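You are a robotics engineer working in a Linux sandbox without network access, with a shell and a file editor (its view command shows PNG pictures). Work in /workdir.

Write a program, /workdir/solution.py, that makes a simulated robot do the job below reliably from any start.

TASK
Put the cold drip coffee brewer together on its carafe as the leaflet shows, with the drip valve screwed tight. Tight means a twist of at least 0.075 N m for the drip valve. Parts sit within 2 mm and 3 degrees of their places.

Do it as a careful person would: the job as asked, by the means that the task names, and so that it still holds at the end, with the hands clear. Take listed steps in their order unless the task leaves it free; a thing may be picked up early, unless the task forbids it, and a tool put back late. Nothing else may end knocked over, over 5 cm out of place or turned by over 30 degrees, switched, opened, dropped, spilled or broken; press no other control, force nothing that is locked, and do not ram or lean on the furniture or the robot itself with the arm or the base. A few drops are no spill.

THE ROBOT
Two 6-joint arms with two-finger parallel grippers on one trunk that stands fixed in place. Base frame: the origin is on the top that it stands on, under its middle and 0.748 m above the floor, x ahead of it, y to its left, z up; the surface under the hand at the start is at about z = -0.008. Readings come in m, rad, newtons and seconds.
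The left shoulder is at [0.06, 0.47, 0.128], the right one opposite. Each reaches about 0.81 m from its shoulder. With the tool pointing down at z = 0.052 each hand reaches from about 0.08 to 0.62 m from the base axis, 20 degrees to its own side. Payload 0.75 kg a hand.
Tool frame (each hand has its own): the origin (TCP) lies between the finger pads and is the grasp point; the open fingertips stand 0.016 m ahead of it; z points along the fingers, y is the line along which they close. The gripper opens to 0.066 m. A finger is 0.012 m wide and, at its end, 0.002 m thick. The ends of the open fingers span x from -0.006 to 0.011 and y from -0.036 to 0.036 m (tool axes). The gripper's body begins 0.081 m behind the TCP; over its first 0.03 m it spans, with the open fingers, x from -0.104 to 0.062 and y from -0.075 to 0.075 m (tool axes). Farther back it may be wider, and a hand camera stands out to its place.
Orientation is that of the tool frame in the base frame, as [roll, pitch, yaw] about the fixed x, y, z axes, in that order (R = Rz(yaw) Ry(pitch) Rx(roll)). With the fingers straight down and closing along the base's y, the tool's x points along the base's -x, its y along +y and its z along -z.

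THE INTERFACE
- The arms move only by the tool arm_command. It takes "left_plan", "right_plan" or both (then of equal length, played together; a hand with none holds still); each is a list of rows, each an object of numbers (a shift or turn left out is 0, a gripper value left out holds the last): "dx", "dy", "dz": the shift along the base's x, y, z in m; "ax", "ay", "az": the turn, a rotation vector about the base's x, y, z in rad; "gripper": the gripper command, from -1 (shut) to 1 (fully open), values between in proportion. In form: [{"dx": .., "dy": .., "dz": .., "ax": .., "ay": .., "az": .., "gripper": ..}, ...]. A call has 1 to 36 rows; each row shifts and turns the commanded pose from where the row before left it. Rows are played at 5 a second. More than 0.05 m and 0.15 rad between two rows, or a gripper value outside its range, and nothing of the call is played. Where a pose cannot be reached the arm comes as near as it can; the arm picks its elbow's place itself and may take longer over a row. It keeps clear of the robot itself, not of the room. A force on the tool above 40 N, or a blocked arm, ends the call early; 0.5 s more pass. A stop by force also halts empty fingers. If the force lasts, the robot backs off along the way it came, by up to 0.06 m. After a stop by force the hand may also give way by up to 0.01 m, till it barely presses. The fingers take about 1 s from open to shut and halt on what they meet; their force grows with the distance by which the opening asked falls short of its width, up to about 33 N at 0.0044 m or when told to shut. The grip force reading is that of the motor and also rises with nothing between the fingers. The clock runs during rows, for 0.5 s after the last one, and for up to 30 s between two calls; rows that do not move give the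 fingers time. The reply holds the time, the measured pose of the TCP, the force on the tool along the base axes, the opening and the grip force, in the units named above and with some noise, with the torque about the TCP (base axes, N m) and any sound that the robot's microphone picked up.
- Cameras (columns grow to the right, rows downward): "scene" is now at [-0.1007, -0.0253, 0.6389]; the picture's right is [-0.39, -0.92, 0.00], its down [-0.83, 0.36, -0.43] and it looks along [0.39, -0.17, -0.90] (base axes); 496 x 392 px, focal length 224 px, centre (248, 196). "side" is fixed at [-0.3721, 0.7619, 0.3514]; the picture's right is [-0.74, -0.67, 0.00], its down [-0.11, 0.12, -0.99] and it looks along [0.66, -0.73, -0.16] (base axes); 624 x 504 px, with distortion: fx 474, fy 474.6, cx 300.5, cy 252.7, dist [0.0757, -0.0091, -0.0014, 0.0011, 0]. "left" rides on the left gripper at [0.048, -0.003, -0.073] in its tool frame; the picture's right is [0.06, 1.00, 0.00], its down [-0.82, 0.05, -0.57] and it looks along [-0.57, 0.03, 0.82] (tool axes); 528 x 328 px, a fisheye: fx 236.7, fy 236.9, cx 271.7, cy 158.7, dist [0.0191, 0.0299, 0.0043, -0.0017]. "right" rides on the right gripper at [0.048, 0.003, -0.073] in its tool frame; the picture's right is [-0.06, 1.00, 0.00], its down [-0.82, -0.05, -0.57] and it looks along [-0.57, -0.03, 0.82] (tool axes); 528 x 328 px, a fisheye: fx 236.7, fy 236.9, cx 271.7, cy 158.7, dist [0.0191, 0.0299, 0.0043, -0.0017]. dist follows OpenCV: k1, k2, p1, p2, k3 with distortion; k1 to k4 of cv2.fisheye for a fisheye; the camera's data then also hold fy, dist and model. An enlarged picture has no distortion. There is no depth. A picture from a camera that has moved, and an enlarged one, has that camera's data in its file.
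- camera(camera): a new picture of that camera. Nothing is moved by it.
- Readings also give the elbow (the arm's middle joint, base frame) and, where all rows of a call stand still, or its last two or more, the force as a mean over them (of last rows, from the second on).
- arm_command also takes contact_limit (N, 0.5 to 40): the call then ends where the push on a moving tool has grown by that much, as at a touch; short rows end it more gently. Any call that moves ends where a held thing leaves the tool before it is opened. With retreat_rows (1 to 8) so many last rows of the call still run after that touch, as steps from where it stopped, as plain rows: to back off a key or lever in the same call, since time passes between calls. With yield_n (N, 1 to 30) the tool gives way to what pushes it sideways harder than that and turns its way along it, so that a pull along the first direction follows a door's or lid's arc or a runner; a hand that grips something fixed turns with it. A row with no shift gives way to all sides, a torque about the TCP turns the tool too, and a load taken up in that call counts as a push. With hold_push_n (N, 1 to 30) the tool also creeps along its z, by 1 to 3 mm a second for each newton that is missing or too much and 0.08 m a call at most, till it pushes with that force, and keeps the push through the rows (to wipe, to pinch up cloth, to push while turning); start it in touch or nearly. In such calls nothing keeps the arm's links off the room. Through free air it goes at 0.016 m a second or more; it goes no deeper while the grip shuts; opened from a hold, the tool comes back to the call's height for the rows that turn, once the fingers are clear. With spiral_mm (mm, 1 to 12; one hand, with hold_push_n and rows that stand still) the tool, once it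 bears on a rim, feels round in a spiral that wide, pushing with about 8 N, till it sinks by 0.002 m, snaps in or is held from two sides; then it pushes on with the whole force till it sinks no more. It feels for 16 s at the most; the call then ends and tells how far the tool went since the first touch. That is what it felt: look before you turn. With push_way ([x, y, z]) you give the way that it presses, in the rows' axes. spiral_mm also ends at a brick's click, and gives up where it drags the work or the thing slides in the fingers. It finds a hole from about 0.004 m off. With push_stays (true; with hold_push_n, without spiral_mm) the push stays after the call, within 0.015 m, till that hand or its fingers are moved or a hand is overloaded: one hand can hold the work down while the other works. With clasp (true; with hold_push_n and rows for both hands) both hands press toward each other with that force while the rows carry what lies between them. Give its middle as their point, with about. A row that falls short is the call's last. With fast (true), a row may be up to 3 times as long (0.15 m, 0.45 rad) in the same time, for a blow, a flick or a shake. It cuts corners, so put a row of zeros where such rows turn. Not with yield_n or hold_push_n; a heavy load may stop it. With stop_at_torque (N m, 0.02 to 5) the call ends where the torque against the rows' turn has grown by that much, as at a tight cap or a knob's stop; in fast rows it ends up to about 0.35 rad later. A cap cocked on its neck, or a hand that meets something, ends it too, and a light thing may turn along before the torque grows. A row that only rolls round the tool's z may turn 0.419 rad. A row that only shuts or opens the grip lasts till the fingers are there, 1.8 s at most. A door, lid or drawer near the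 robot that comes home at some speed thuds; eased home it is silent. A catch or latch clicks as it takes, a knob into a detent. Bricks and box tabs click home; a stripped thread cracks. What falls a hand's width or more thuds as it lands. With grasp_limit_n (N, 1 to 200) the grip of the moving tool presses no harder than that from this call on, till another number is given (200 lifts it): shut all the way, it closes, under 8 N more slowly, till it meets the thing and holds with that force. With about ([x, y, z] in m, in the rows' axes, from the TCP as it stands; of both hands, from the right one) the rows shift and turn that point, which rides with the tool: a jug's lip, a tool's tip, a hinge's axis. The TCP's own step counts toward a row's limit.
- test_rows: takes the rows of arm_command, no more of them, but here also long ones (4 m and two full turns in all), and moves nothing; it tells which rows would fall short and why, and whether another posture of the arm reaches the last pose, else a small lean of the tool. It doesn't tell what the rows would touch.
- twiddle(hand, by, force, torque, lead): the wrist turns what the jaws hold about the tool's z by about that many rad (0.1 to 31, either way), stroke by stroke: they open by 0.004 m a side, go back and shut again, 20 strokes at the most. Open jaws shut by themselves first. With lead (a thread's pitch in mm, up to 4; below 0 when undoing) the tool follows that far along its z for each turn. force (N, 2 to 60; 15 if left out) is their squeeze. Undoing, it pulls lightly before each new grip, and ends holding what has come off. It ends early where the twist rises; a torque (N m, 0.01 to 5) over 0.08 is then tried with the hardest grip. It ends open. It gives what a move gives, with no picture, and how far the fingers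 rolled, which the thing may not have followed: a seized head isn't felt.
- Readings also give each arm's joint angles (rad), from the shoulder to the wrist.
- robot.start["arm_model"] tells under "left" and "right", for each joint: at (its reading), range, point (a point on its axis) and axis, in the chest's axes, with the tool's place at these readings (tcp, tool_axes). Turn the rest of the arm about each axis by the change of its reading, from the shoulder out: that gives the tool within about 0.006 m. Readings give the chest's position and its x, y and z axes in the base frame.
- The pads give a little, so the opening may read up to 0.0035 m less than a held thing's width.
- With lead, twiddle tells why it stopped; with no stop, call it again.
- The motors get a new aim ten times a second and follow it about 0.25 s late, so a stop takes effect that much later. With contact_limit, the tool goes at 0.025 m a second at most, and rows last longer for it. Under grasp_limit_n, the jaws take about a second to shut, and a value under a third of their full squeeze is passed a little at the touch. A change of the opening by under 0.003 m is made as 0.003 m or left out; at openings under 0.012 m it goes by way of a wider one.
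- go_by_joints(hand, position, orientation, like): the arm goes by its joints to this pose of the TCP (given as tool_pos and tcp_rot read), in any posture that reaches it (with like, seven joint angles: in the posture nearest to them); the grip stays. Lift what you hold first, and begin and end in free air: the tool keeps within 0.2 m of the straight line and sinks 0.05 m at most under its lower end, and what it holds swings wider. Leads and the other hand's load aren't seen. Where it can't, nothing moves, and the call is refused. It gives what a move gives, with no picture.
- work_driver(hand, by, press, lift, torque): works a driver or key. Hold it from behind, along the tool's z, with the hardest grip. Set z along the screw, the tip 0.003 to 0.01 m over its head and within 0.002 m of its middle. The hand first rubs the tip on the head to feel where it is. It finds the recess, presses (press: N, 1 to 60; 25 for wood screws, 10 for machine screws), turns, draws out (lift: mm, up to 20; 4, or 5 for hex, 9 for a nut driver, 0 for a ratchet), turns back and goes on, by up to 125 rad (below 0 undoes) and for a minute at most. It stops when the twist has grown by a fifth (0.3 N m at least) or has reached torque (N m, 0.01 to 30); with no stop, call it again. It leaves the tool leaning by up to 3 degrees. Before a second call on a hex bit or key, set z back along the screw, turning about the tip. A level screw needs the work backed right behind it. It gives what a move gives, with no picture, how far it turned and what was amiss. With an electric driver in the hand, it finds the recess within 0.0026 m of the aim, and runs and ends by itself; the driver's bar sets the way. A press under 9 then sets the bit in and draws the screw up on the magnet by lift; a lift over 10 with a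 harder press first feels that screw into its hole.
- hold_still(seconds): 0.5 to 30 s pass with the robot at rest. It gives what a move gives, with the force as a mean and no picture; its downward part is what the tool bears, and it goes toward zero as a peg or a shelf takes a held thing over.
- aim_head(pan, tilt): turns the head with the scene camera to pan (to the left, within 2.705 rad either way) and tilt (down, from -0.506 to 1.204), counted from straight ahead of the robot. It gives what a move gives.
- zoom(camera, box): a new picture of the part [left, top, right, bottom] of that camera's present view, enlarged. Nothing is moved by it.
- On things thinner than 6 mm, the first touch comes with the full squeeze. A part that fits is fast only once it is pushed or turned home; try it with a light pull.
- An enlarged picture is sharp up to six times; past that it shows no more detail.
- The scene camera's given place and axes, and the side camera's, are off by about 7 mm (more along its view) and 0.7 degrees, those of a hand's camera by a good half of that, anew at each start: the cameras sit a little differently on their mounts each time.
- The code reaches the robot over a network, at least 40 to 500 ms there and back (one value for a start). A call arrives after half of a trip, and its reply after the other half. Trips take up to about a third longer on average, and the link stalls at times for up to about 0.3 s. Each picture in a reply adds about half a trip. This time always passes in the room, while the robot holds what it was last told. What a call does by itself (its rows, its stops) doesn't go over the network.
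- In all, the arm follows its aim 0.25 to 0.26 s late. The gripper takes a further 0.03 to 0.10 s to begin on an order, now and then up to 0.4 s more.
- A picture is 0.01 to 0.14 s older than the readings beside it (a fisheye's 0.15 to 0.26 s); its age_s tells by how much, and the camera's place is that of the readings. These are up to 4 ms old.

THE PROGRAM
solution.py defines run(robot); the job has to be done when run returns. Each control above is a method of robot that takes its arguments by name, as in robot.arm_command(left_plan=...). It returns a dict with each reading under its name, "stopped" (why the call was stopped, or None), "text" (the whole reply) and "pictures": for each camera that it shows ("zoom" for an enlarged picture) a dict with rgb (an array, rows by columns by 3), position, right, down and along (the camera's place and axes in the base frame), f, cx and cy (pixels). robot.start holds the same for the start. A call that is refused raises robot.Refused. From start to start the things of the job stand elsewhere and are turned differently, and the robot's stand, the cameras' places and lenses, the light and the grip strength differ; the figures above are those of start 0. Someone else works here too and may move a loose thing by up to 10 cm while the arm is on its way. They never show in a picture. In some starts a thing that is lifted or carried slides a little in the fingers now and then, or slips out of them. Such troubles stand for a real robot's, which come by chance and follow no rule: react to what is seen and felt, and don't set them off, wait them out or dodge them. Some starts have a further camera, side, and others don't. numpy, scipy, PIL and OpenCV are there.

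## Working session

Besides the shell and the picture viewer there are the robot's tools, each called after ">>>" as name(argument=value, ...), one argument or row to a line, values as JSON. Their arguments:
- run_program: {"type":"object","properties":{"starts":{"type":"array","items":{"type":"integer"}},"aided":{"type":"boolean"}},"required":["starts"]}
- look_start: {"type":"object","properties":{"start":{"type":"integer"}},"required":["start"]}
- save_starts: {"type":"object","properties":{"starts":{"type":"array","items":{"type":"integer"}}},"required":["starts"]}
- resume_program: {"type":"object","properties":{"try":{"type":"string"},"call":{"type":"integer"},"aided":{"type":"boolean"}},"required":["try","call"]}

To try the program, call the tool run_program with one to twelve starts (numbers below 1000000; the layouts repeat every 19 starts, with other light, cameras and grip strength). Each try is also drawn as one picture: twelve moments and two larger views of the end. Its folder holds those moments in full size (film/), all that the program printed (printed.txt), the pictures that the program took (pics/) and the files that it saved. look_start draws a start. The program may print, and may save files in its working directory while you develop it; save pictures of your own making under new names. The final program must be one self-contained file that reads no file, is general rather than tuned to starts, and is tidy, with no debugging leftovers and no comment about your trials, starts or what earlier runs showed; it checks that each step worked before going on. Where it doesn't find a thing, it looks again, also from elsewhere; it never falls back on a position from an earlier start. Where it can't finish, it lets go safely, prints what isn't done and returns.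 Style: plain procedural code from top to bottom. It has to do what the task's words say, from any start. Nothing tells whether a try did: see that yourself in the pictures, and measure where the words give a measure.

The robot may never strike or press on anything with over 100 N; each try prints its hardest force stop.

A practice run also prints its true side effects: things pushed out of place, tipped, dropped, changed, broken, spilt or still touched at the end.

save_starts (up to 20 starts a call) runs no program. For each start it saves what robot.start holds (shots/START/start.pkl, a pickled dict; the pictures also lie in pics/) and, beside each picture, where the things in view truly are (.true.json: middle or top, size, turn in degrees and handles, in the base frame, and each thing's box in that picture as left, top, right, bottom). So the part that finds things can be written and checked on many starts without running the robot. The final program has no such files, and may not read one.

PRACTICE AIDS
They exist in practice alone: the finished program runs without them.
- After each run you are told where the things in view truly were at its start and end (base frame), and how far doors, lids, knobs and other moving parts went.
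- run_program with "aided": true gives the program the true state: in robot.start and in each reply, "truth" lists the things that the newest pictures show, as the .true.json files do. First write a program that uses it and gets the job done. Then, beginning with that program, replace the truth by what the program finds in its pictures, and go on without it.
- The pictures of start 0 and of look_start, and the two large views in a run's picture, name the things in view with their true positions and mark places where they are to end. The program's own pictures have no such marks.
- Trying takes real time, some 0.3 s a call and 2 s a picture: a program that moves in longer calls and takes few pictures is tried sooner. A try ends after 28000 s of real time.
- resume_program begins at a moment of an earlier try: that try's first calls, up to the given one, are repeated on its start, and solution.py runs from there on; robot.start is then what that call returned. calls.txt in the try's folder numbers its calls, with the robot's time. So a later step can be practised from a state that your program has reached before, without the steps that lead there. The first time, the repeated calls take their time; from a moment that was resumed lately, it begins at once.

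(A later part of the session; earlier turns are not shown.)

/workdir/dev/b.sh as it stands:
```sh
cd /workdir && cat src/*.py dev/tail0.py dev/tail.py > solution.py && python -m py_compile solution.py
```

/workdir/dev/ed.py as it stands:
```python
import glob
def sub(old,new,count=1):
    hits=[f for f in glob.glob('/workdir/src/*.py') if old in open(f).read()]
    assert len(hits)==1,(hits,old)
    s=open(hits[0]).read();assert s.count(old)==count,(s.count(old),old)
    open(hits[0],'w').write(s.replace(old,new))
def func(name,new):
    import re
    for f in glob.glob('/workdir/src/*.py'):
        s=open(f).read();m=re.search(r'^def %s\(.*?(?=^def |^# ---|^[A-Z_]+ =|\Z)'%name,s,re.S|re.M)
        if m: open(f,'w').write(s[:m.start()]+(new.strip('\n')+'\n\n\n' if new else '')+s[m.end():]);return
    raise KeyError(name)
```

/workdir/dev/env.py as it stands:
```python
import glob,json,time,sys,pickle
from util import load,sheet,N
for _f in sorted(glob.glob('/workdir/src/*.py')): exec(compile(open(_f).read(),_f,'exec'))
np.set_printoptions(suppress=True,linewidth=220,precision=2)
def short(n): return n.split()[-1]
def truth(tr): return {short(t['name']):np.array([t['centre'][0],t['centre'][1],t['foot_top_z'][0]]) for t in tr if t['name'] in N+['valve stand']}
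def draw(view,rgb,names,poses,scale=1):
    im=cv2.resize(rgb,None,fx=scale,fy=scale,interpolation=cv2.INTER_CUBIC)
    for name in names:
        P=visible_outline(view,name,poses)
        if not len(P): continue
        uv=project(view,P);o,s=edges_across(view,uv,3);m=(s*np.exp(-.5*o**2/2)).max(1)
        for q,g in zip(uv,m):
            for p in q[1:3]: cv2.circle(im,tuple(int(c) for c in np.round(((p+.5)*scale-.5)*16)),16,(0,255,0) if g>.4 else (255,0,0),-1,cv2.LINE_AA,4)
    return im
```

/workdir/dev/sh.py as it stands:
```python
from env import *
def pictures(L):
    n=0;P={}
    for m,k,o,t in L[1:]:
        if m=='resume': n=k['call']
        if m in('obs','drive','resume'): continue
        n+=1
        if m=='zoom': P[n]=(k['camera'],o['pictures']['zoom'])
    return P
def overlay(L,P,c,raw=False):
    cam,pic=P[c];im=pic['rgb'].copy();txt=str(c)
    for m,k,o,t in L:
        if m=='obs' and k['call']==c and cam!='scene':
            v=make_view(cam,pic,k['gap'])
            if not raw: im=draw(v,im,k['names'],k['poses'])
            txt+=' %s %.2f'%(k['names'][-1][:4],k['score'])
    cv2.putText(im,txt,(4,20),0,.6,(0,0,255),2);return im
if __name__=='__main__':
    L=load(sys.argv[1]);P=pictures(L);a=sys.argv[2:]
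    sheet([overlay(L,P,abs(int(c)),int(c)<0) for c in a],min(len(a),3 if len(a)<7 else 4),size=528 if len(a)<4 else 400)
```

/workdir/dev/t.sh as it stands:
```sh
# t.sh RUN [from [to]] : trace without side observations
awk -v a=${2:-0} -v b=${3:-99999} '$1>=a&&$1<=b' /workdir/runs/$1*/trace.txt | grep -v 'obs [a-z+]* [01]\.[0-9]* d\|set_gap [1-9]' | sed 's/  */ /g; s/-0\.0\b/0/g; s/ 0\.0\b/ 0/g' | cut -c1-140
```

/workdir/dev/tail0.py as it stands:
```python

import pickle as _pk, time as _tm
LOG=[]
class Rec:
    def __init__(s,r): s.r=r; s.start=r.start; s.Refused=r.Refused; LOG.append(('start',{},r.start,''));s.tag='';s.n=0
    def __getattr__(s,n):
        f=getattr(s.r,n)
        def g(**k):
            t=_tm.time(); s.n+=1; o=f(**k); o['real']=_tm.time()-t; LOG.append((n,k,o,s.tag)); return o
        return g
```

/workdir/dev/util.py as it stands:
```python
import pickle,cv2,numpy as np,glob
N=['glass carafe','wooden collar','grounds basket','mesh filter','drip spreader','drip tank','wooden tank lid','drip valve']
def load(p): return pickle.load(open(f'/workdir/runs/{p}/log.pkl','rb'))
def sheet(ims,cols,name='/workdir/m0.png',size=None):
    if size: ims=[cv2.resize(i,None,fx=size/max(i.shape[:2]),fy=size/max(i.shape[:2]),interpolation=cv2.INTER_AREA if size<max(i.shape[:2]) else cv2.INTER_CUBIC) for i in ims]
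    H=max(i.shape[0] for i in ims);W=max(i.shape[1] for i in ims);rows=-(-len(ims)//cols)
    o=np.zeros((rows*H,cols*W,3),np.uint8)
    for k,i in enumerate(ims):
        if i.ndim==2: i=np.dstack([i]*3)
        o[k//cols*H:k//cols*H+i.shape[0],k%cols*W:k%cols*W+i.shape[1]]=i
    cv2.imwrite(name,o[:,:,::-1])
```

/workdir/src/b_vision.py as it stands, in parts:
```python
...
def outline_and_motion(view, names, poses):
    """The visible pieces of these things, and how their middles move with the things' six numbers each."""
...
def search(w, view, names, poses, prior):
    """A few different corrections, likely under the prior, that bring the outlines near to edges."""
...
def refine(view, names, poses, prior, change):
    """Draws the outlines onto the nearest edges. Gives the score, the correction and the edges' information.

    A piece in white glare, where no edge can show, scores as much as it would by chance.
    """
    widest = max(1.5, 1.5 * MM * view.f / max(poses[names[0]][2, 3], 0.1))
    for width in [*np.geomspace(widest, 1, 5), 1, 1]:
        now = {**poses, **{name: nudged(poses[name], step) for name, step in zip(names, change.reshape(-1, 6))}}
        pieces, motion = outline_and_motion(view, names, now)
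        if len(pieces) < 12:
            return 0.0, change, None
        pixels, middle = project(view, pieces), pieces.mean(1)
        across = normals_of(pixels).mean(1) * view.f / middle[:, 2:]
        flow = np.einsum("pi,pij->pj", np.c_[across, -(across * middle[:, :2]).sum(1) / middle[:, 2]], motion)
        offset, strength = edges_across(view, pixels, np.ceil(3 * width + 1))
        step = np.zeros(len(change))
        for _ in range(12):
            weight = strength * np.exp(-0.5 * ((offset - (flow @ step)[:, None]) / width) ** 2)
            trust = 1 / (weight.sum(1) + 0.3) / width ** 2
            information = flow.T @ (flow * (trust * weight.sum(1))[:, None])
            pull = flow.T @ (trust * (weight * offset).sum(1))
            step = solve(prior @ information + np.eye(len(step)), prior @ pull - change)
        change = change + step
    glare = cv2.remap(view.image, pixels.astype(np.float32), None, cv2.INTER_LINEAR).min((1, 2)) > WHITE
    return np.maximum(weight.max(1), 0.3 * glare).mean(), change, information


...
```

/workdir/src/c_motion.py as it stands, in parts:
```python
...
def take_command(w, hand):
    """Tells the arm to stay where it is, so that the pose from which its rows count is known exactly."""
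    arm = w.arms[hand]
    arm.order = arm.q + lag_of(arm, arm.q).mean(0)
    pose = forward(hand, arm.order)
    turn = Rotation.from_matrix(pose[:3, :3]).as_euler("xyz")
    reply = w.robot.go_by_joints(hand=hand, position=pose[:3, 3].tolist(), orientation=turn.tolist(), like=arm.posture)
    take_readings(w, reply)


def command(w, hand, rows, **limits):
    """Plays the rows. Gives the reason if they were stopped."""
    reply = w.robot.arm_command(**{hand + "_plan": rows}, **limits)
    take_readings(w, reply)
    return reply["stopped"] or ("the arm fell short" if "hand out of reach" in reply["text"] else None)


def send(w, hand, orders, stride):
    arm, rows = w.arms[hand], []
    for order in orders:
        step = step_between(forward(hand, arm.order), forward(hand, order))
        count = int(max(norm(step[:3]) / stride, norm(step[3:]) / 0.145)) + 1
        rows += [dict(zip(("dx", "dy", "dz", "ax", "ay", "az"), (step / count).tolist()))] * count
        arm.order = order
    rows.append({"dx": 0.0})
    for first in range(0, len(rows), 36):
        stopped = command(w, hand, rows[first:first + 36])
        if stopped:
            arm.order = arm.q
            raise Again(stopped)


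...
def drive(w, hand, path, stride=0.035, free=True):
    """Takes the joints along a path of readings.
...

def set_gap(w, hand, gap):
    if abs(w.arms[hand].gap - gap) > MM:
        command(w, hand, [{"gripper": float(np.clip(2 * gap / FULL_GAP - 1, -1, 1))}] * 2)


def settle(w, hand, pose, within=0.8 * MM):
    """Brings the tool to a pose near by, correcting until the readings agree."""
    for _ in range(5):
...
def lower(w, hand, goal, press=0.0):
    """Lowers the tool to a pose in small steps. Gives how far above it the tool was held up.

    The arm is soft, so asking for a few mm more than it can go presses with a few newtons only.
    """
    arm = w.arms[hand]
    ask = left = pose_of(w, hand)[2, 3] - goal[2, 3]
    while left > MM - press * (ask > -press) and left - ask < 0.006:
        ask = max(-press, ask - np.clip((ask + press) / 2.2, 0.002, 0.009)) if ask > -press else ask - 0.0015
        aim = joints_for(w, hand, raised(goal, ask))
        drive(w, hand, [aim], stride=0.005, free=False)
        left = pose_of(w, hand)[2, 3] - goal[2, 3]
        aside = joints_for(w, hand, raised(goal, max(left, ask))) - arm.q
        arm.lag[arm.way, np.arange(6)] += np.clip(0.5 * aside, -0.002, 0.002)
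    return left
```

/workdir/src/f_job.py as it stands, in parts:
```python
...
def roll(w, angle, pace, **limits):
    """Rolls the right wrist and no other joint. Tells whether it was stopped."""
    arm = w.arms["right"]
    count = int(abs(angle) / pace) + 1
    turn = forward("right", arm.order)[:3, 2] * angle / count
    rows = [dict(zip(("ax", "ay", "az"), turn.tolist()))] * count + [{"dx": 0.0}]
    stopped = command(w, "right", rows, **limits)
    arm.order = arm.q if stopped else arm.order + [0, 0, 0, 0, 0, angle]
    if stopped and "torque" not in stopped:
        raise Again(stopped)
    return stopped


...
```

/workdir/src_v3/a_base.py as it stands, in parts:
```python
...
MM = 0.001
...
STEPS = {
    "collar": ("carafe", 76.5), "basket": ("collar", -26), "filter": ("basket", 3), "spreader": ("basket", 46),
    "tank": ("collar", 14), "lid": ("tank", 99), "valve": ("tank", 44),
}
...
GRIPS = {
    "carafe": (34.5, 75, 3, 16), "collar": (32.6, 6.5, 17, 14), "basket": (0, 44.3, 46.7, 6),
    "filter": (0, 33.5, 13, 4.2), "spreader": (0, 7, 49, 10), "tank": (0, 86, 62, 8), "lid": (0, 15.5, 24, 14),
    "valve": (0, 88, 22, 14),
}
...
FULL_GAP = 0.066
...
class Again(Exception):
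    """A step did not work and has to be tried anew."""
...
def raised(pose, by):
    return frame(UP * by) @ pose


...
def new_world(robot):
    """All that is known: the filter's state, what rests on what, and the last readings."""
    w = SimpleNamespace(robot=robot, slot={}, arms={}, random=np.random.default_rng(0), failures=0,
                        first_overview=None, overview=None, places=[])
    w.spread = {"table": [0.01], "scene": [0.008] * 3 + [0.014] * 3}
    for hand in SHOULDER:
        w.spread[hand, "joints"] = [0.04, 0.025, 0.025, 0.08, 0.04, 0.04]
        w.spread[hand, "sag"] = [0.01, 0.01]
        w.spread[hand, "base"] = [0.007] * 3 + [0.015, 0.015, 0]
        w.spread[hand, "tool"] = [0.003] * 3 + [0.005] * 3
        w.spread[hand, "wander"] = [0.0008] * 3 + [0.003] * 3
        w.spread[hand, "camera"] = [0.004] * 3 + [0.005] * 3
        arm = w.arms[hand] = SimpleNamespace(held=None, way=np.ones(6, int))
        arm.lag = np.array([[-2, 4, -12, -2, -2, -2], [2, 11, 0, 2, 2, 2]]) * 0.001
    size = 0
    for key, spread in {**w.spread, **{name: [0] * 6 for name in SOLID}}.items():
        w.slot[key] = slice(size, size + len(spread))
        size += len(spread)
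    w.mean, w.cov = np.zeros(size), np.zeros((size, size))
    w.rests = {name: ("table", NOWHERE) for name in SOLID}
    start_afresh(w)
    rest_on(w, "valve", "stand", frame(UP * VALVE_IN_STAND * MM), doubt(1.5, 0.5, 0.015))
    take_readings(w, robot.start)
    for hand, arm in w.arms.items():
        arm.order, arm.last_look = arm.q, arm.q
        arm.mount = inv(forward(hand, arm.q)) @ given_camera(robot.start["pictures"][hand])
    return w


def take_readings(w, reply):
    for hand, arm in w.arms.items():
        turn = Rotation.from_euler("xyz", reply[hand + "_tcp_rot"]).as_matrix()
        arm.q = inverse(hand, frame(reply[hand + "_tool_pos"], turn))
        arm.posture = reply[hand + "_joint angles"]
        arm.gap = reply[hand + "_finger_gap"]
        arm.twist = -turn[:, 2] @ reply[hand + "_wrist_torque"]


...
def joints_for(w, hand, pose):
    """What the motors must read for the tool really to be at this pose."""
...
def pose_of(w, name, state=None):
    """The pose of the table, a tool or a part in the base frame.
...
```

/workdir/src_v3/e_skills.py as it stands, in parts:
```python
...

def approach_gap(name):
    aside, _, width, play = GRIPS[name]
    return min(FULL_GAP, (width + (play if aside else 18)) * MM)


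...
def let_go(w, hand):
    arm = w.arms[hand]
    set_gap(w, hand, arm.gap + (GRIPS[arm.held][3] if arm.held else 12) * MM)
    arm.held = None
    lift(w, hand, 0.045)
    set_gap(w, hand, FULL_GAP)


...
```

```bash
cd /workdir; for s in 39 43 48; do echo == $s; awk '/STEP.*filter/{f=1} f&&/pick right/{g=1} g' runs/033_start$s/trace.txt | grep -v "obs \(lid\|tank\|spreader\|stand\)" | cut -c1-112| sed 's/   */ /g' | head -30 | tail -24; done; grep -h -B6 -A2 '!!' runs/033_start45/trace.txt | cut -c1-170; grep '!!' runs/033_start43/trace.txt | cut -c1-200
```

```text
== 39
 124 obs filter 0.92 0.93 d [-0.2 -0.0 -0.0] on table [299.8 -30.3 -0.0] ax [-0.0 0.0]
 125 set_gap 31.0->31.0 n=1
 126 settle [-0.2 0.0 -0.0][0.2 0.1 0.2] n=1
 130 lower [1.3 -0.7 0.2][-0.1 -0.0 -0.3] n=4
 131 set_gap 0.0->11.6 n=1
 132 obs filter 0.84 0.85 d [2.0 -0.9 0.3] on right [-0.0 0.0 -0.1] ax [0.3 0.2]
 134 obs filter 0.81 0.81 d [0.0 0.0 -0.0] on right [-0.1 -0.0 -0.1] ax [0.3 0.2]
 134 put_on basket
 135 travel [275 -212 186][-0.7 0.7 1.1][0.1 0.1 -0.2] n=1
 136 obs filter 0.83 0.84 d [-0.1 0.0 -0.3] on right [-0.2 0.1 0.2] ax [0.3 0.2]
 136 obs carafe++ 0.77 0.78 d [-0.1 0.0 -0.3] on collar [-0.4 0.2 -24.6] ax [0.0 -0.2]
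 137 settle [-0.0 0.2 -1.3][-0.1 0.3 0.3] n=1
 138 obs filter 0.79 0.78 d [0.1 -0.1 0.1] on right [-0.0 0.1 0.0] ax [0.3 0.2]
 138 obs carafe++ 0.75 d [0.3 0.3 0.1] on collar [-0.4 0.2 -24.5] ax [0.0 -0.1]
 139 settle [0.5 -0.5 -0.2][-0.1 0.0 -0.1] n=1
 148 lower [-0.1 -0.1 -1.1][-0.0 0.1 -0.1] n=9
 149 obs filter 0.78 0.78 d [-0.2 0.1 0.1] on right [-0.1 0.1 -0.0] ax [0.4 -0.0]
 149 obs carafe++ 0.82 d [-0.2 0.1 -0.1] on collar [-0.3 0.1 -24.7] ax [-0.0 -0.1]
 149 let_go right
 150 set_gap 15.8->15.6 n=1
 152 set_gap 66.0->65.8 n=1
 152 sits_right filter
 153 obs carafe+++ 0.79 0.79 d [0.2 0.3 -1.0] on basket [0.2 0.2 2.1] ax [-0.0 -0.1]
 153 obs filter 0.79 0.97 d [-8.6 9.2 -5.3] on basket [-8.4 9.4 -3.2] ax [10.8 -10.6]
== 43
 130 obs filter 0.91 0.91 d [-0.1 0.2 -0.2] on table [119.5 30.9 -0.0] ax [0.0 0.0]
 131 set_gap 31.0->31.0 n=1
 132 settle [-0.2 -0.2 0.5][0.1 -0.2 -0.1] n=1
 135 lower [-0.2 -1.2 -0.7][-0.4 0.0 -0.0] n=3
 136 set_gap 0.0->11.2 n=1
 137 obs filter 0.88 0.87 d [0.7 -0.5 0.3] on right [-1.2 0.1 -1.0] ax [0.3 -0.0]
 139 obs filter 0.84 0.84 d [-0.0 -0.1 0.0] on right [-1.1 0.1 -1.1] ax [0.2 0.1]
 139 put_on basket
 140 travel [295 -349 183][2.7 0.9 0.2][0.1 -0.1 -0.3] n=1
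 141 obs filter 0.86 0.87 d [0.0 0.1 -0.2] on right [-1.2 0.0 -0.8] ax [0.2 0.1]
 141 obs carafe++ 0.85 0.85 d [0.1 0.4 0.1] on collar [0.2 -0.3 -24.7] ax [-0.1 0.0]
 142 settle [-0.0 0.5 -1.5][-0.1 0.3 -0.0] n=1
 143 obs filter 0.86 0.86 d [0.1 -0.1 0.1] on right [-1.1 0.0 -1.0] ax [0.2 0.1]
 143 obs carafe++ 0.85 d [0.0 -0.0 0.2] on collar [0.2 -0.3 -24.6] ax [-0.1 0.0]
 144 settle [-0.5 -0.1 -0.1][-0.1 0.2 -0.1] n=1
 153 lower [-0.4 -0.1 -0.8][-0.1 -0.1 0.4] n=9
 154 obs filter 0.87 0.87 d [0.0 0.1 -0.0] on right [-1.1 -0.0 -1.0] ax [0.2 0.1]
 154 obs carafe++ 0.85 d [0.1 -0.2 -0.2] on collar [0.2 -0.3 -24.8] ax [-0.1 0.0]
 154 let_go right
 155 set_gap 15.7->15.5 n=1
 157 set_gap 66.0->65.9 n=1
 157 sits_right filter
 158 obs carafe+++ 0.85 0.85 d [-1.0 0.0 -0.6] on basket [-0.8 -0.2 2.4] ax [-0.1 0.1]
 158 obs filter 0.84 0.96 d [-5.6 11.7 -5.3] on basket [-6.4 11.5 -2.9] ax [6.8 -14.0]
== 48
 208 obs filter 0.84 0.84 d [0.2 0.3 -0.3] on table [315.2 -44.6 -0.1] ax [-0.0 -0.0]
 209 set_gap 31.0->30.7 n=1
 210 settle [-0.4 0.4 0.6][-0.0 0.1 -0.0] n=1
 214 lower [0.9 -0.1 0.4][-0.1 0.1 0.1] n=4
 215 set_gap 0.0->11.7 n=1
 216 obs filter 0.89 0.89 d [0.6 0.2 -0.5] on right [-0.8 0.0 -0.5] ax [-0.1 0.2]
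 218 obs filter 0.90 0.90 d [-0.0 0.1 -0.1] on right [-0.8 0.0 -0.3] ax [-0.1 0.1]
 218 put_on basket
 219 travel [253 -166 185][0.5 -0.0 -0.1][0.2 -0.4 -0.3] n=1
 220 obs filter 0.87 0.87 d [-0.0 0.1 0.0] on right [-0.8 0.0 -0.3] ax [0.0 0.1]
 220 obs carafe++ 0.76 0.76 d [-0.1 0.1 0.1] on collar [-0.3 -0.3 -24.5] ax [0.0 -0.1]
 221 settle [0.7 -0.9 -0.4][-0.2 -0.0 0.1] n=1
 222 obs filter 0.85 0.86 d [0.1 -0.1 0.2] on right [-0.7 -0.0 -0.6] ax [-0.0 0.2]
 222 obs carafe++ 0.75 d [-0.0 -0.0 0.2] on collar [-0.2 -0.3 -24.4] ax [0.0 -0.1]
 223 settle [0.1 -0.4 -0.4][0.1 -0.1 -0.1] n=1
 232 lower [0.8 -0.3 -1.5][0.0 -0.2 -0.3] n=9
 233 obs filter 0.80 0.82 d [0.1 0.0 0.3] on right [-0.7 -0.1 -0.8] ax [0.0 0.3]
 233 obs carafe++ 0.83 d [0.6 -0.3 -0.3] on collar [-0.2 -0.3 -24.6] ax [-0.1 -0.1]
 233 let_go right
 234 set_gap 15.9->15.6 n=1
 236 set_gap 66.0->66.0 n=1
 236 sits_right filter
 237 obs carafe+++ 0.77 0.77 d [-0.8 -0.5 -1.2] on basket [-0.5 -0.6 1.8] ax [0.1 0.1]
 237 obs filter 0.79 0.77 d [-0.0 0.1 -0.4] on basket [-0.5 -0.5 1.5] ax [0.1 0.1]
  23        obs right 0.85 [-1.2 -4.7 0.2 4.1 -1.3 3.8]
  23        obs collar+++++++ 0.80 d [3.0 3.7 1.2] on table [323.4 108.9 0.3] ax [0.2 0.1]
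  24      travel [289 106 141][1.5 -0.5 15.2][1.1 -0.8 -0.6] n=1
  25      obs carafe  0.72 0.72 d [-2.1 0.4 -0.8] on table [323.3 108.1 0.3] ax [0.1 0.1]
  26      settle [0.0 -0.6 2.8][0.3 0.1 -0.1] n=1
  27      obs carafe  0.06 0.10 d [0.0 0.0 0.0] on table [323.3 108.1 0.3] ax [0.1 0.1]
  27      !! Again('the carafe is not where it was')
  27  back_off
  31  survey
 174    !! Again('the fingers met something over the filter')
 204      !! Again('stopped in row 2 (right hand): the force on the tool passed its limit at 40 N (the readings are from after the stop); the commanded pose is now the measured one')
```

```bash
cd /workdir/dev; python - <<'E'
from env import *
L=[l for l in load('033_start45') if l[0] not in ('obs','drive')]
for i,l in enumerate(L):
    if l[2].get('stopped'):
        print(i,l[0],l[2]['stopped'][:90])
        for j in range(i-6,i+4):
            o=L[j][2]
            if 'right_tool_pos' in o: print(j,L[j][0],str(L[j][1])[:40],*[(np.array(o[h+'_tool_pos'])*1000,o[h+'_wrist_force'],o[h+'_finger_gap']) for h in ('left','right')])
E
grep -n -A26 "pick left carafe" ../runs/033_start45/trace.txt | tail -27 | cut -c1-112| sed 's/   */ /g' | grep -v "obs \(lid\|tank\|spreader\|stand\|filter\)"
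```

```text
140 arm_command stopped in row 1 (right hand): the force on the tool passed its limit at 40 N (the reading
134 arm_command {'right_plan': [{'dx': -0.00027730015842 (array([250.9, 470.6, 298.7]), [2.6, 0.1, 2.7], 0.0661) (array([ 174. , -216.4,  100.4]), [0.8, 1.5, 6.6], 0.0455)
135 arm_command {'right_plan': [{'dx': -5.63930145137392 (array([250.9, 470.6, 298.7]), [3.3, 0.1, 2.6], 0.0661) (array([ 174. , -216.4,  100.3]), [1.0, 2.0, 12.6], 0.0455)
136 arm_command {'right_plan': [{'dx': -4.58054484427372 (array([250.9, 470.6, 298.7]), [3.3, -0.2, 2.8], 0.0661) (array([ 174.1, -216. ,  100.2]), [-0.5, -0.8, 18.0], 0.0455)
137 arm_command {'right_plan': [{'dx': -9.08276414052777 (array([250.9, 470.6, 298.7]), [2.8, 0.4, 3.5], 0.0661) (array([ 174.1, -215.9,  100.1]), [-0.1, 2.8, 22.6], 0.0455)
138 arm_command {'right_plan': [{'dx': -9.27043525421611 (array([250.9, 470.6, 298.7]), [2.6, -0.6, 3.6], 0.0661) (array([ 174.2, -216. ,   99.5]), [-0.5, 1.7, 25.2], 0.0455)
140 arm_command {'right_plan': [{'gripper': 0.5606060606 (array([250.8, 470.6, 298.7]), [0.6, 0.4, 0.9], 0.0661) (array([ 174.1, -215.7,   98.9]), [-0.4, -5.1, -3.8], 0.0525)
141 arm_command {'right_plan': [{'dx': 0.000597395010478 (array([250.8, 470.6, 298.7]), [-0.2, -0.5, 1.4], 0.0661) (array([ 176.4, -212.6,  152.4]), [-1.1, 0.6, -8.3], 0.0476)
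142 arm_command {'right_plan': [{'gripper': 1.0}, {'grip (array([250.8, 470.6, 298.7]), [0.7, 0.4, 1.5], 0.0661) (array([ 176.8, -212.2,  154.6]), [-0.1, -3.0, -8.3], 0.0658)
```

```bash
cd /workdir/dev; python - <<'E'
from env import *
L=[l for l in load('033_start45') if l[0] not in ('obs','drive')]
print(L[140][2]['text'][:400])
for j in range(124,143):
    o=L[j][2]
    T={x['name'].split()[-1]:x for x in o.get('truth',[])}
    if 'right_tool_pos' in o: print(j,'%.1f'%(1000*sum(r.get('dz',0) for r in L[j][1]['right_plan'])),np.array(o['right_tool_pos'])*1000,o['right_wrist_force'],[(T[n]['foot_top_z'],T[n]['tilt']) for n in ('basket',) if n in T])
import os
for r in sorted(glob.glob('/workdir/runs/02[45]_*')+glob.glob('/workdir/runs/033*')):
    L=[l for l in load(os.path.basename(r)) if l[0] not in ('obs','drive')]
    st=[int(l.split()[0]) for l in open(r+'/trace.txt') if 'STEP' in l]
    print(r[-7:],[int(max([l[2][h+'_wrist_force'][2] for l in L[a+1:b+1] for h in ('left','right') if 'left_wrist_force' in l[2]]+[0])) for a,b in zip(st,st[1:])])
E
sh t.sh 033_start45 112 143 | cut -c1-112| sed 's/   */ /g' | grep -v "obs \(lid\|tank\|spreader\|stand\|filter\)"
```

```text
time_s: 215.5
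left_tool_pos: [0.2508, 0.4706, 0.2987]
left_tcp_rot: [3.14, -0.002, -3.138]
left_wrist_force: [0.6, 0.4, 0.9]
left_mean force: [2.74, 0.16, 2.92]
left_wrist_torque: [0.01, 0.08, 0.0]
left_finger_gap: 0.0661
left_gripper_force: 0.0
left_joint angles: [-0.003, -0.52, 0.0, 1.819, -0.002, 1.845, 0.0]
left_elbow: [-0.037, 0.47, 0.4179]
right_tool_pos: [0.1741, -0.2157, 0.0989]
right_tcp_
125 -23.4 [ 175.2 -217.5  163.3] [4.5, 11.7, 3.2] [([0.104, 0.157], 0)]
127 -15.5 [ 175.2 -216.4  154.5] [-0.2, -0.6, 3.6] [([0.095, 0.147], 0)]
128 -9.0 [ 176.  -216.1  145.8] [-0.4, 0.5, 5.8] [([0.086, 0.139], 0)]
129 -9.0 [ 175.1 -217.2  137.1] [0.8, 1.2, 5.1] [([0.078, 0.13], 0)]
130 -9.1 [ 174.7 -215.8  126.6] [0.1, 2.8, 4.9] [([0.067, 0.12], 0)]
131 -8.7 [ 174.7 -215.4  118.1] [-0.9, 1.3, 5.2] [([0.059, 0.111], 0)]
132 -9.0 [ 174.4 -215.7  109.2] [-1.5, 2.1, 6.2] [([0.05, 0.103], 0)]
133 -5.6 [ 174.5 -216.2  103.9] [-1.0, 1.3, 6.1] [([0.045, 0.097], 0)]
134 -3.1 [ 174.  -216.4  100.4] [0.8, 1.5, 6.6] [([0.041, 0.094], 0)]
135 -2.0 [ 174.  -216.4  100.3] [1.0, 2.0, 12.6] [([0.041, 0.094], 0)]
136 -1.7 [ 174.1 -216.   100.2] [-0.5, -0.8, 18.0] [([0.041, 0.094], 0)]
137 -1.5 [ 174.1 -215.9  100.1] [-0.1, 2.8, 22.6] [([0.041, 0.094], 0)]
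138 -1.5 [ 174.2 -216.    99.5] [-0.5, 1.7, 25.2] [([0.041, 0.094], 0)]
140 0.0 [ 174.1 -215.7   98.9] [-0.4, -5.1, -3.8] [([0.041, 0.094], 0)]
141 60.9 [ 176.4 -212.6  152.4] [-1.1, 0.6, -8.3] [([0.041, 0.094], 0)]
142 0.0 [ 176.8 -212.2  154.6] [-0.1, -3.0, -8.3] [([0.041, 0.094], 0)]
start14 [9, 20, 8, 10, 14, 13, 20, 31]
start15 [9, 15, 8, 8, 12, 20, 13, 23]
start16 [11, 15, 16, 12, 17, 11, 11, 27]
start17 [11, 20, 10, 8, 14, 7, 16, 28]
start18 [10, 22, 9, 7, 20, 8, 16]
start19 [14, 25, 14, 15, 22, 7, 9, 30]
start20 [12, 18, 7, 16, 8, 7, 11, 27]
start21 [9, 17, 13, 9, 8, 7, 12, 22]
start22 [24, 20, 9, 12, 7, 8, 20, 29]
start23 [15, 18, 9, 9, 8, 10, 13, 23]
start27 [12, 22, 10, 15, 10, 8, 10]
start24 [14, 19, 15, 11, 23, 10, 12, 30]
start25 [17, 19, 9, 10, 13, 9, 13, 29]
start26 [19, 20, 9, 13, 9]
start28 [8, 12, 12, 9, 8, 7, 11, 29]
start29 [10, 20, 11, 9, 6, 7, 11, 26]
start30 [14, 12, 8, 15, 10, 7, 10, 28]
start31 [14, 21, 13, 9, 14, 9, 11, 26]
start32 [17, 13, 8, 13, 16, 14, 10, 26]
start33 [9, 13, 13, 13, 17, 6, 11, 21]
start34 [11, 15, 9, 9, 8, 9, 12, 24]
start35 [20, 21, 7, 7, 7, 7, 14, 28]
start37 [13, 17, 8, 14, 16, 10, 10, 25]
start39 [15, 14, 19]
start43 [16, 20, 29]
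start45 [14, 25, 8]
start48 [11, 16, 6]
 112 settle [0.3 -0.6 0.2][0 0.1 0.1] n=3
 118 lower [-0.4 0.3 -1.3][0.1 0.1 0.2] n=6
 119 set_gap 0->45.5 n=1
 120 obs basket 0.87 0.87 d [0.2 0 0] on right [-0.4 0 -1.8] ax [0.2 -0.2]
 122 obs basket 0.86 0.86 d [0.1 0.1 0] on right [-0.5 0 -1.8] ax [0.3 -0.1]
 122 put_on collar
 123 travel [166 -164 192][0.9 0.7 0.1][-0.1 0 0.1] n=1
 124 obs basket 0.87 0.87 d [0 0 0] on right [-0.5 0 -1.8] ax [0.3 -0.1]
 124 obs carafe+ 0.88 0.87 d [-0.1 -0.2 0.1] on carafe [-0.1 0.1 76.4] ax [-0.1 -0.1]
 125 settle [-0.7 -0.9 1.0][0.1 -0.1 -0.1] n=1
 126 obs basket 0.86 0.87 d [0.0 0 0] on right [-0.4 0 -1.8] ax [0.3 -0.1]
 127 settle [-0.6 0 0.3][-0.2 0.1 0] n=1
 138 lower [0.2 0.1 0.7][0.3 -0.1 0.3] n=11
 139 obs basket 0.85 0.86 d [-0.1 -0.2 0.2] on right [-0.3 0 -2.0] ax [0.2 -0.2]
 139 let_go right
 142 sits_right basket
 143 obs carafe++ 0.88 0.88 d [0.3 -0.2 1.6] on collar [0.6 -0.3 -24.8] ax [0 0]
 143 obs basket 0.87 0.87 d [0 0 0.2] on collar [0.6 -0.3 -24.7] ax [0.0 0]
 143 STEP ('fit_part', 'filter')
 143 pick right filter
 143 get_to_know right
```

```bash
cd /workdir; python - <<'E'
import glob,re,collections,numpy as np
S=collections.defaultdict(list)
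for f in sorted(glob.glob('runs/02[45]_*/trace.txt')):
    for l in open(f):
        m=re.search(r'obs (\w+)  (\d\.\d\d) (\d\.\d\d) .* on (\w+) \[(.*?)\] ax \[(.*?)\]',l)
        if m and m[4] not in ('left','right','table'): S[m[1]].append([*map(float,(m[5]+' '+m[6]).split()),float(m[3])-float(m[2])])
np.set_printoptions(precision=2,suppress=True)
for k,v in S.items(): v=np.array(v);print(k,'z',np.percentile(v[:,2],[0,50,100]),'xy',np.sort(np.hypot(v[:,0],v[:,1]))[-3:],'tilt',np.sort(np.hypot(v[:,3],v[:,4]))[-3:],'gain',np.sort(v[:,5])[-4:])
E
cd dev; python sh.py 033_start39 153
```

```text
collar z [76.2 76.4 76.6] xy [0.98 1.   1.2 ] tilt [0.28 0.32 0.36] gain [0.   0.   0.   0.01]
basket z [-25.  -24.8 -24.5] xy [0.81 0.92 0.95] tilt [0.22 0.3  0.4 ] gain [0. 0. 0. 0.]
filter z [1.8 2.1 2.6] xy [1.22 1.22 1.27] tilt [0.32 0.32 0.67] gain [0.03 0.03 0.03 0.03]
spreader z [45.3 45.5 45.6] xy [0.85 0.85 0.91] tilt [0.32 0.32 0.51] gain [0.   0.   0.01 0.01]
tank z [14.1  14.25 14.5 ] xy [0.86 0.95 1.36] tilt [0.2  0.2  0.32] gain [0.   0.   0.01 0.01]
lid z [98.3 98.7 99.2] xy [0.81 0.81 0.82] tilt [0.42 0.42 0.58] gain [0.01 0.01 0.01 0.01]
valve z [42.7 43.1 43.8] xy [0.71 0.86 1.06] tilt [0.5  0.5  0.51] gain [0.02 0.02 0.02 0.02]
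```

View /workdir/m0.png

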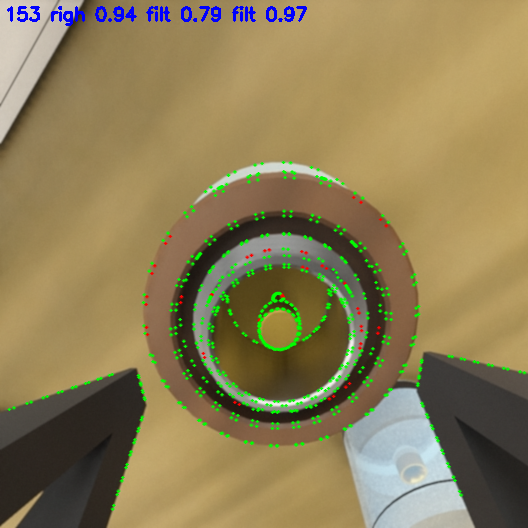

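```bash
cd /workdir/dev; python - <<'E'
from ed import *
sub('''"basket": ("collar", -26), "filter": ("basket", 3), "spreader": ("basket", 46),''','''"basket": ("collar", -24.8), "filter": ("basket", 2.5), "spreader": ("basket", 45.6),''')
sub('''"valve": ("tank", 44),''','''"valve": ("tank", 43.5),''')
sub('''    A piece in white glare, where no edge can show, scores as much as it would by chance.
    """
''','''    A piece in white glare, where no edge can show, scores as much as it would by chance.
    A correction gains nothing by hiding pieces that ought to be seen.
    """
    expected = len(outline_and_motion(view, names, poses)[0])
''')
sub('''0.3 * glare).mean(), change''','''0.3 * glare).sum() / max(len(pieces), 0.9 * expected), change''')
sub('''        arm.twist = ''','''        arm.push = reply[hand + "_wrist_force"][2]
        arm.twist = ''')
sub('''SimpleNamespace(held=None, way''','''SimpleNamespace(held=None, open_gap=FULL_GAP, way''')
func('set_gap','''
def set_gap(w, hand, gap):
    arm = w.arms[hand]
    arm.open_gap = gap or arm.open_gap
    if abs(arm.gap - gap) > MM:
        command(w, hand, [{"gripper": float(np.clip(2 * gap / FULL_GAP - 1, -1, 1))}] * 2)
''')
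sub('''        aim = joints_for(w, hand, raised(goal, ask))
        drive(w, hand, [aim], stride=0.005, free=False)
        left = pose_of(w, hand)[2, 3] - goal[2, 3]
''','''        drive(w, hand, [joints_for(w, hand, raised(goal, ask))], stride=0.005, free=False)
        left = pose_of(w, hand)[2, 3] - goal[2, 3]
        if left > 2.5 * MM:
            friction = arm.push
        elif arm.push > friction + 9:
            break
''')
sub('''    arm = w.arms[hand]
    ask = left = ''','''    arm, friction = w.arms[hand], np.inf
    ask = left = ''')
func('approach_gap','''
def approach_gap(w, name):
    aside, _, width, play = GRIPS[name]
    cramped = aside or w.rests[name][0] == "basket"
    return min(FULL_GAP, (width + (play if cramped else 18)) * MM)
''')
sub('approach_gap(name)','approach_gap(w, name)',2)
sub('''    set_gap(w, hand, arm.gap + (GRIPS[arm.held][3] if arm.held else 12) * MM)
''','''    set_gap(w, hand, arm.gap + GRIPS[arm.held][3] * MM if arm.held else min(arm.gap + 0.012, arm.open_gap))
''')
E
python - <<'E'
from env import *
L=[l for l in load('033_start45') if l[0] not in ('obs','drive')]
t=L[140][2]['text'];print(t[t.index('head pan'):][:700]);print(L[140][2]['stopped'])
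E
```

```text
head pan, tilt: [0.002, 1.04]
stops so far: 1, the hardest at 40 N
stopped in row 1 (right hand): the force on the tool passed its limit at 40 N (the readings are from after the stop); the commanded pose is now the measured one
stopped in row 1 (right hand): the force on the tool passed its limit at 40 N (the readings are from after the stop); the commanded pose is now the measured one
```

```bash
cd /workdir/dev; python - <<'E'
from ed import *
sub('''    return reply["stopped"] or ("the arm fell short" if "hand out of reach" in reply["text"] else None)
''','''    stopped = reply["stopped"] or ("the arm fell short" if "hand out of reach" in reply["text"] else None)
    if stopped:
        w.arms[hand].order = w.arms[hand].q
    return stopped
''')
sub('''            arm.order = arm.q
            raise Again(stopped)''','''            raise Again(stopped)''')
sub('''    stopped = command(w, "right", rows, **limits)
    arm.order = arm.q if stopped else arm.order + [0, 0, 0, 0, 0, angle]
''','''    arm.order = arm.order + [0, 0, 0, 0, 0, angle]
    stopped = command(w, "right", rows, **limits)
''')
func('set_gap','''
def set_gap(w, hand, gap):
    """Opens or shuts the fingers. A stop by force halts them, and they are then told once more."""
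    arm = w.arms[hand]
    arm.open_gap = gap or arm.open_gap
    rows = [{"gripper": float(np.clip(2 * gap / FULL_GAP - 1, -1, 1))}] * 2
    if abs(arm.gap - gap) > MM and command(w, hand, rows):
        command(w, hand, rows)
''')
E
sh b.sh; cat sm.py
```

```text
import sys,glob,re,numpy as np,pickle
for d in sorted(glob.glob('/workdir/runs/%s*'%sys.argv[1])):
    print('==',d.split('/')[-1]);line='';sc={}
    for l in open(d+'/trace.txt'):
        p=l.split();n=p[0];s=' '.join(p)
        if p[1]=='STEP': line+=' %s@%s'%(re.findall(r"'(\w+)'",l)[-1][:6],n)
        if p[1]=='shift': line+='(%s)'%p[2][0]
        if p[1]=='!!': print('  ',s[:130])
        if p[1]=='screw_stroke': line+=' [%s %s]'%(p[2],p[3])
        if p[1]=='lower':
            v=[float(x) for x in re.findall(r'-?\d+\.\d',l)]
            if np.hypot(*v[:2])>2 or abs(v[2])>3: print('  ',s)
        if p[1]=='obs' and p[4]!='d' and p[4][0]!='[':
            v=[float(x) for x in re.findall(r'-?\d+\.\d',l.split(' d ')[1])];k=p[2] if '+' not in p[2] else p[2].strip('+')+'+'
            sc.setdefault(k,[]).append(max(float(p[3]),float(p[4])))
            if float(p[4])>=max(.45,float(p[3])+.04): print('  ',s)
    print('  ',line);print('   min',' '.join('%s %.2f'%(k[:4]+'+'*('+' in k),min(v)) for k,v in sc.items()))
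```

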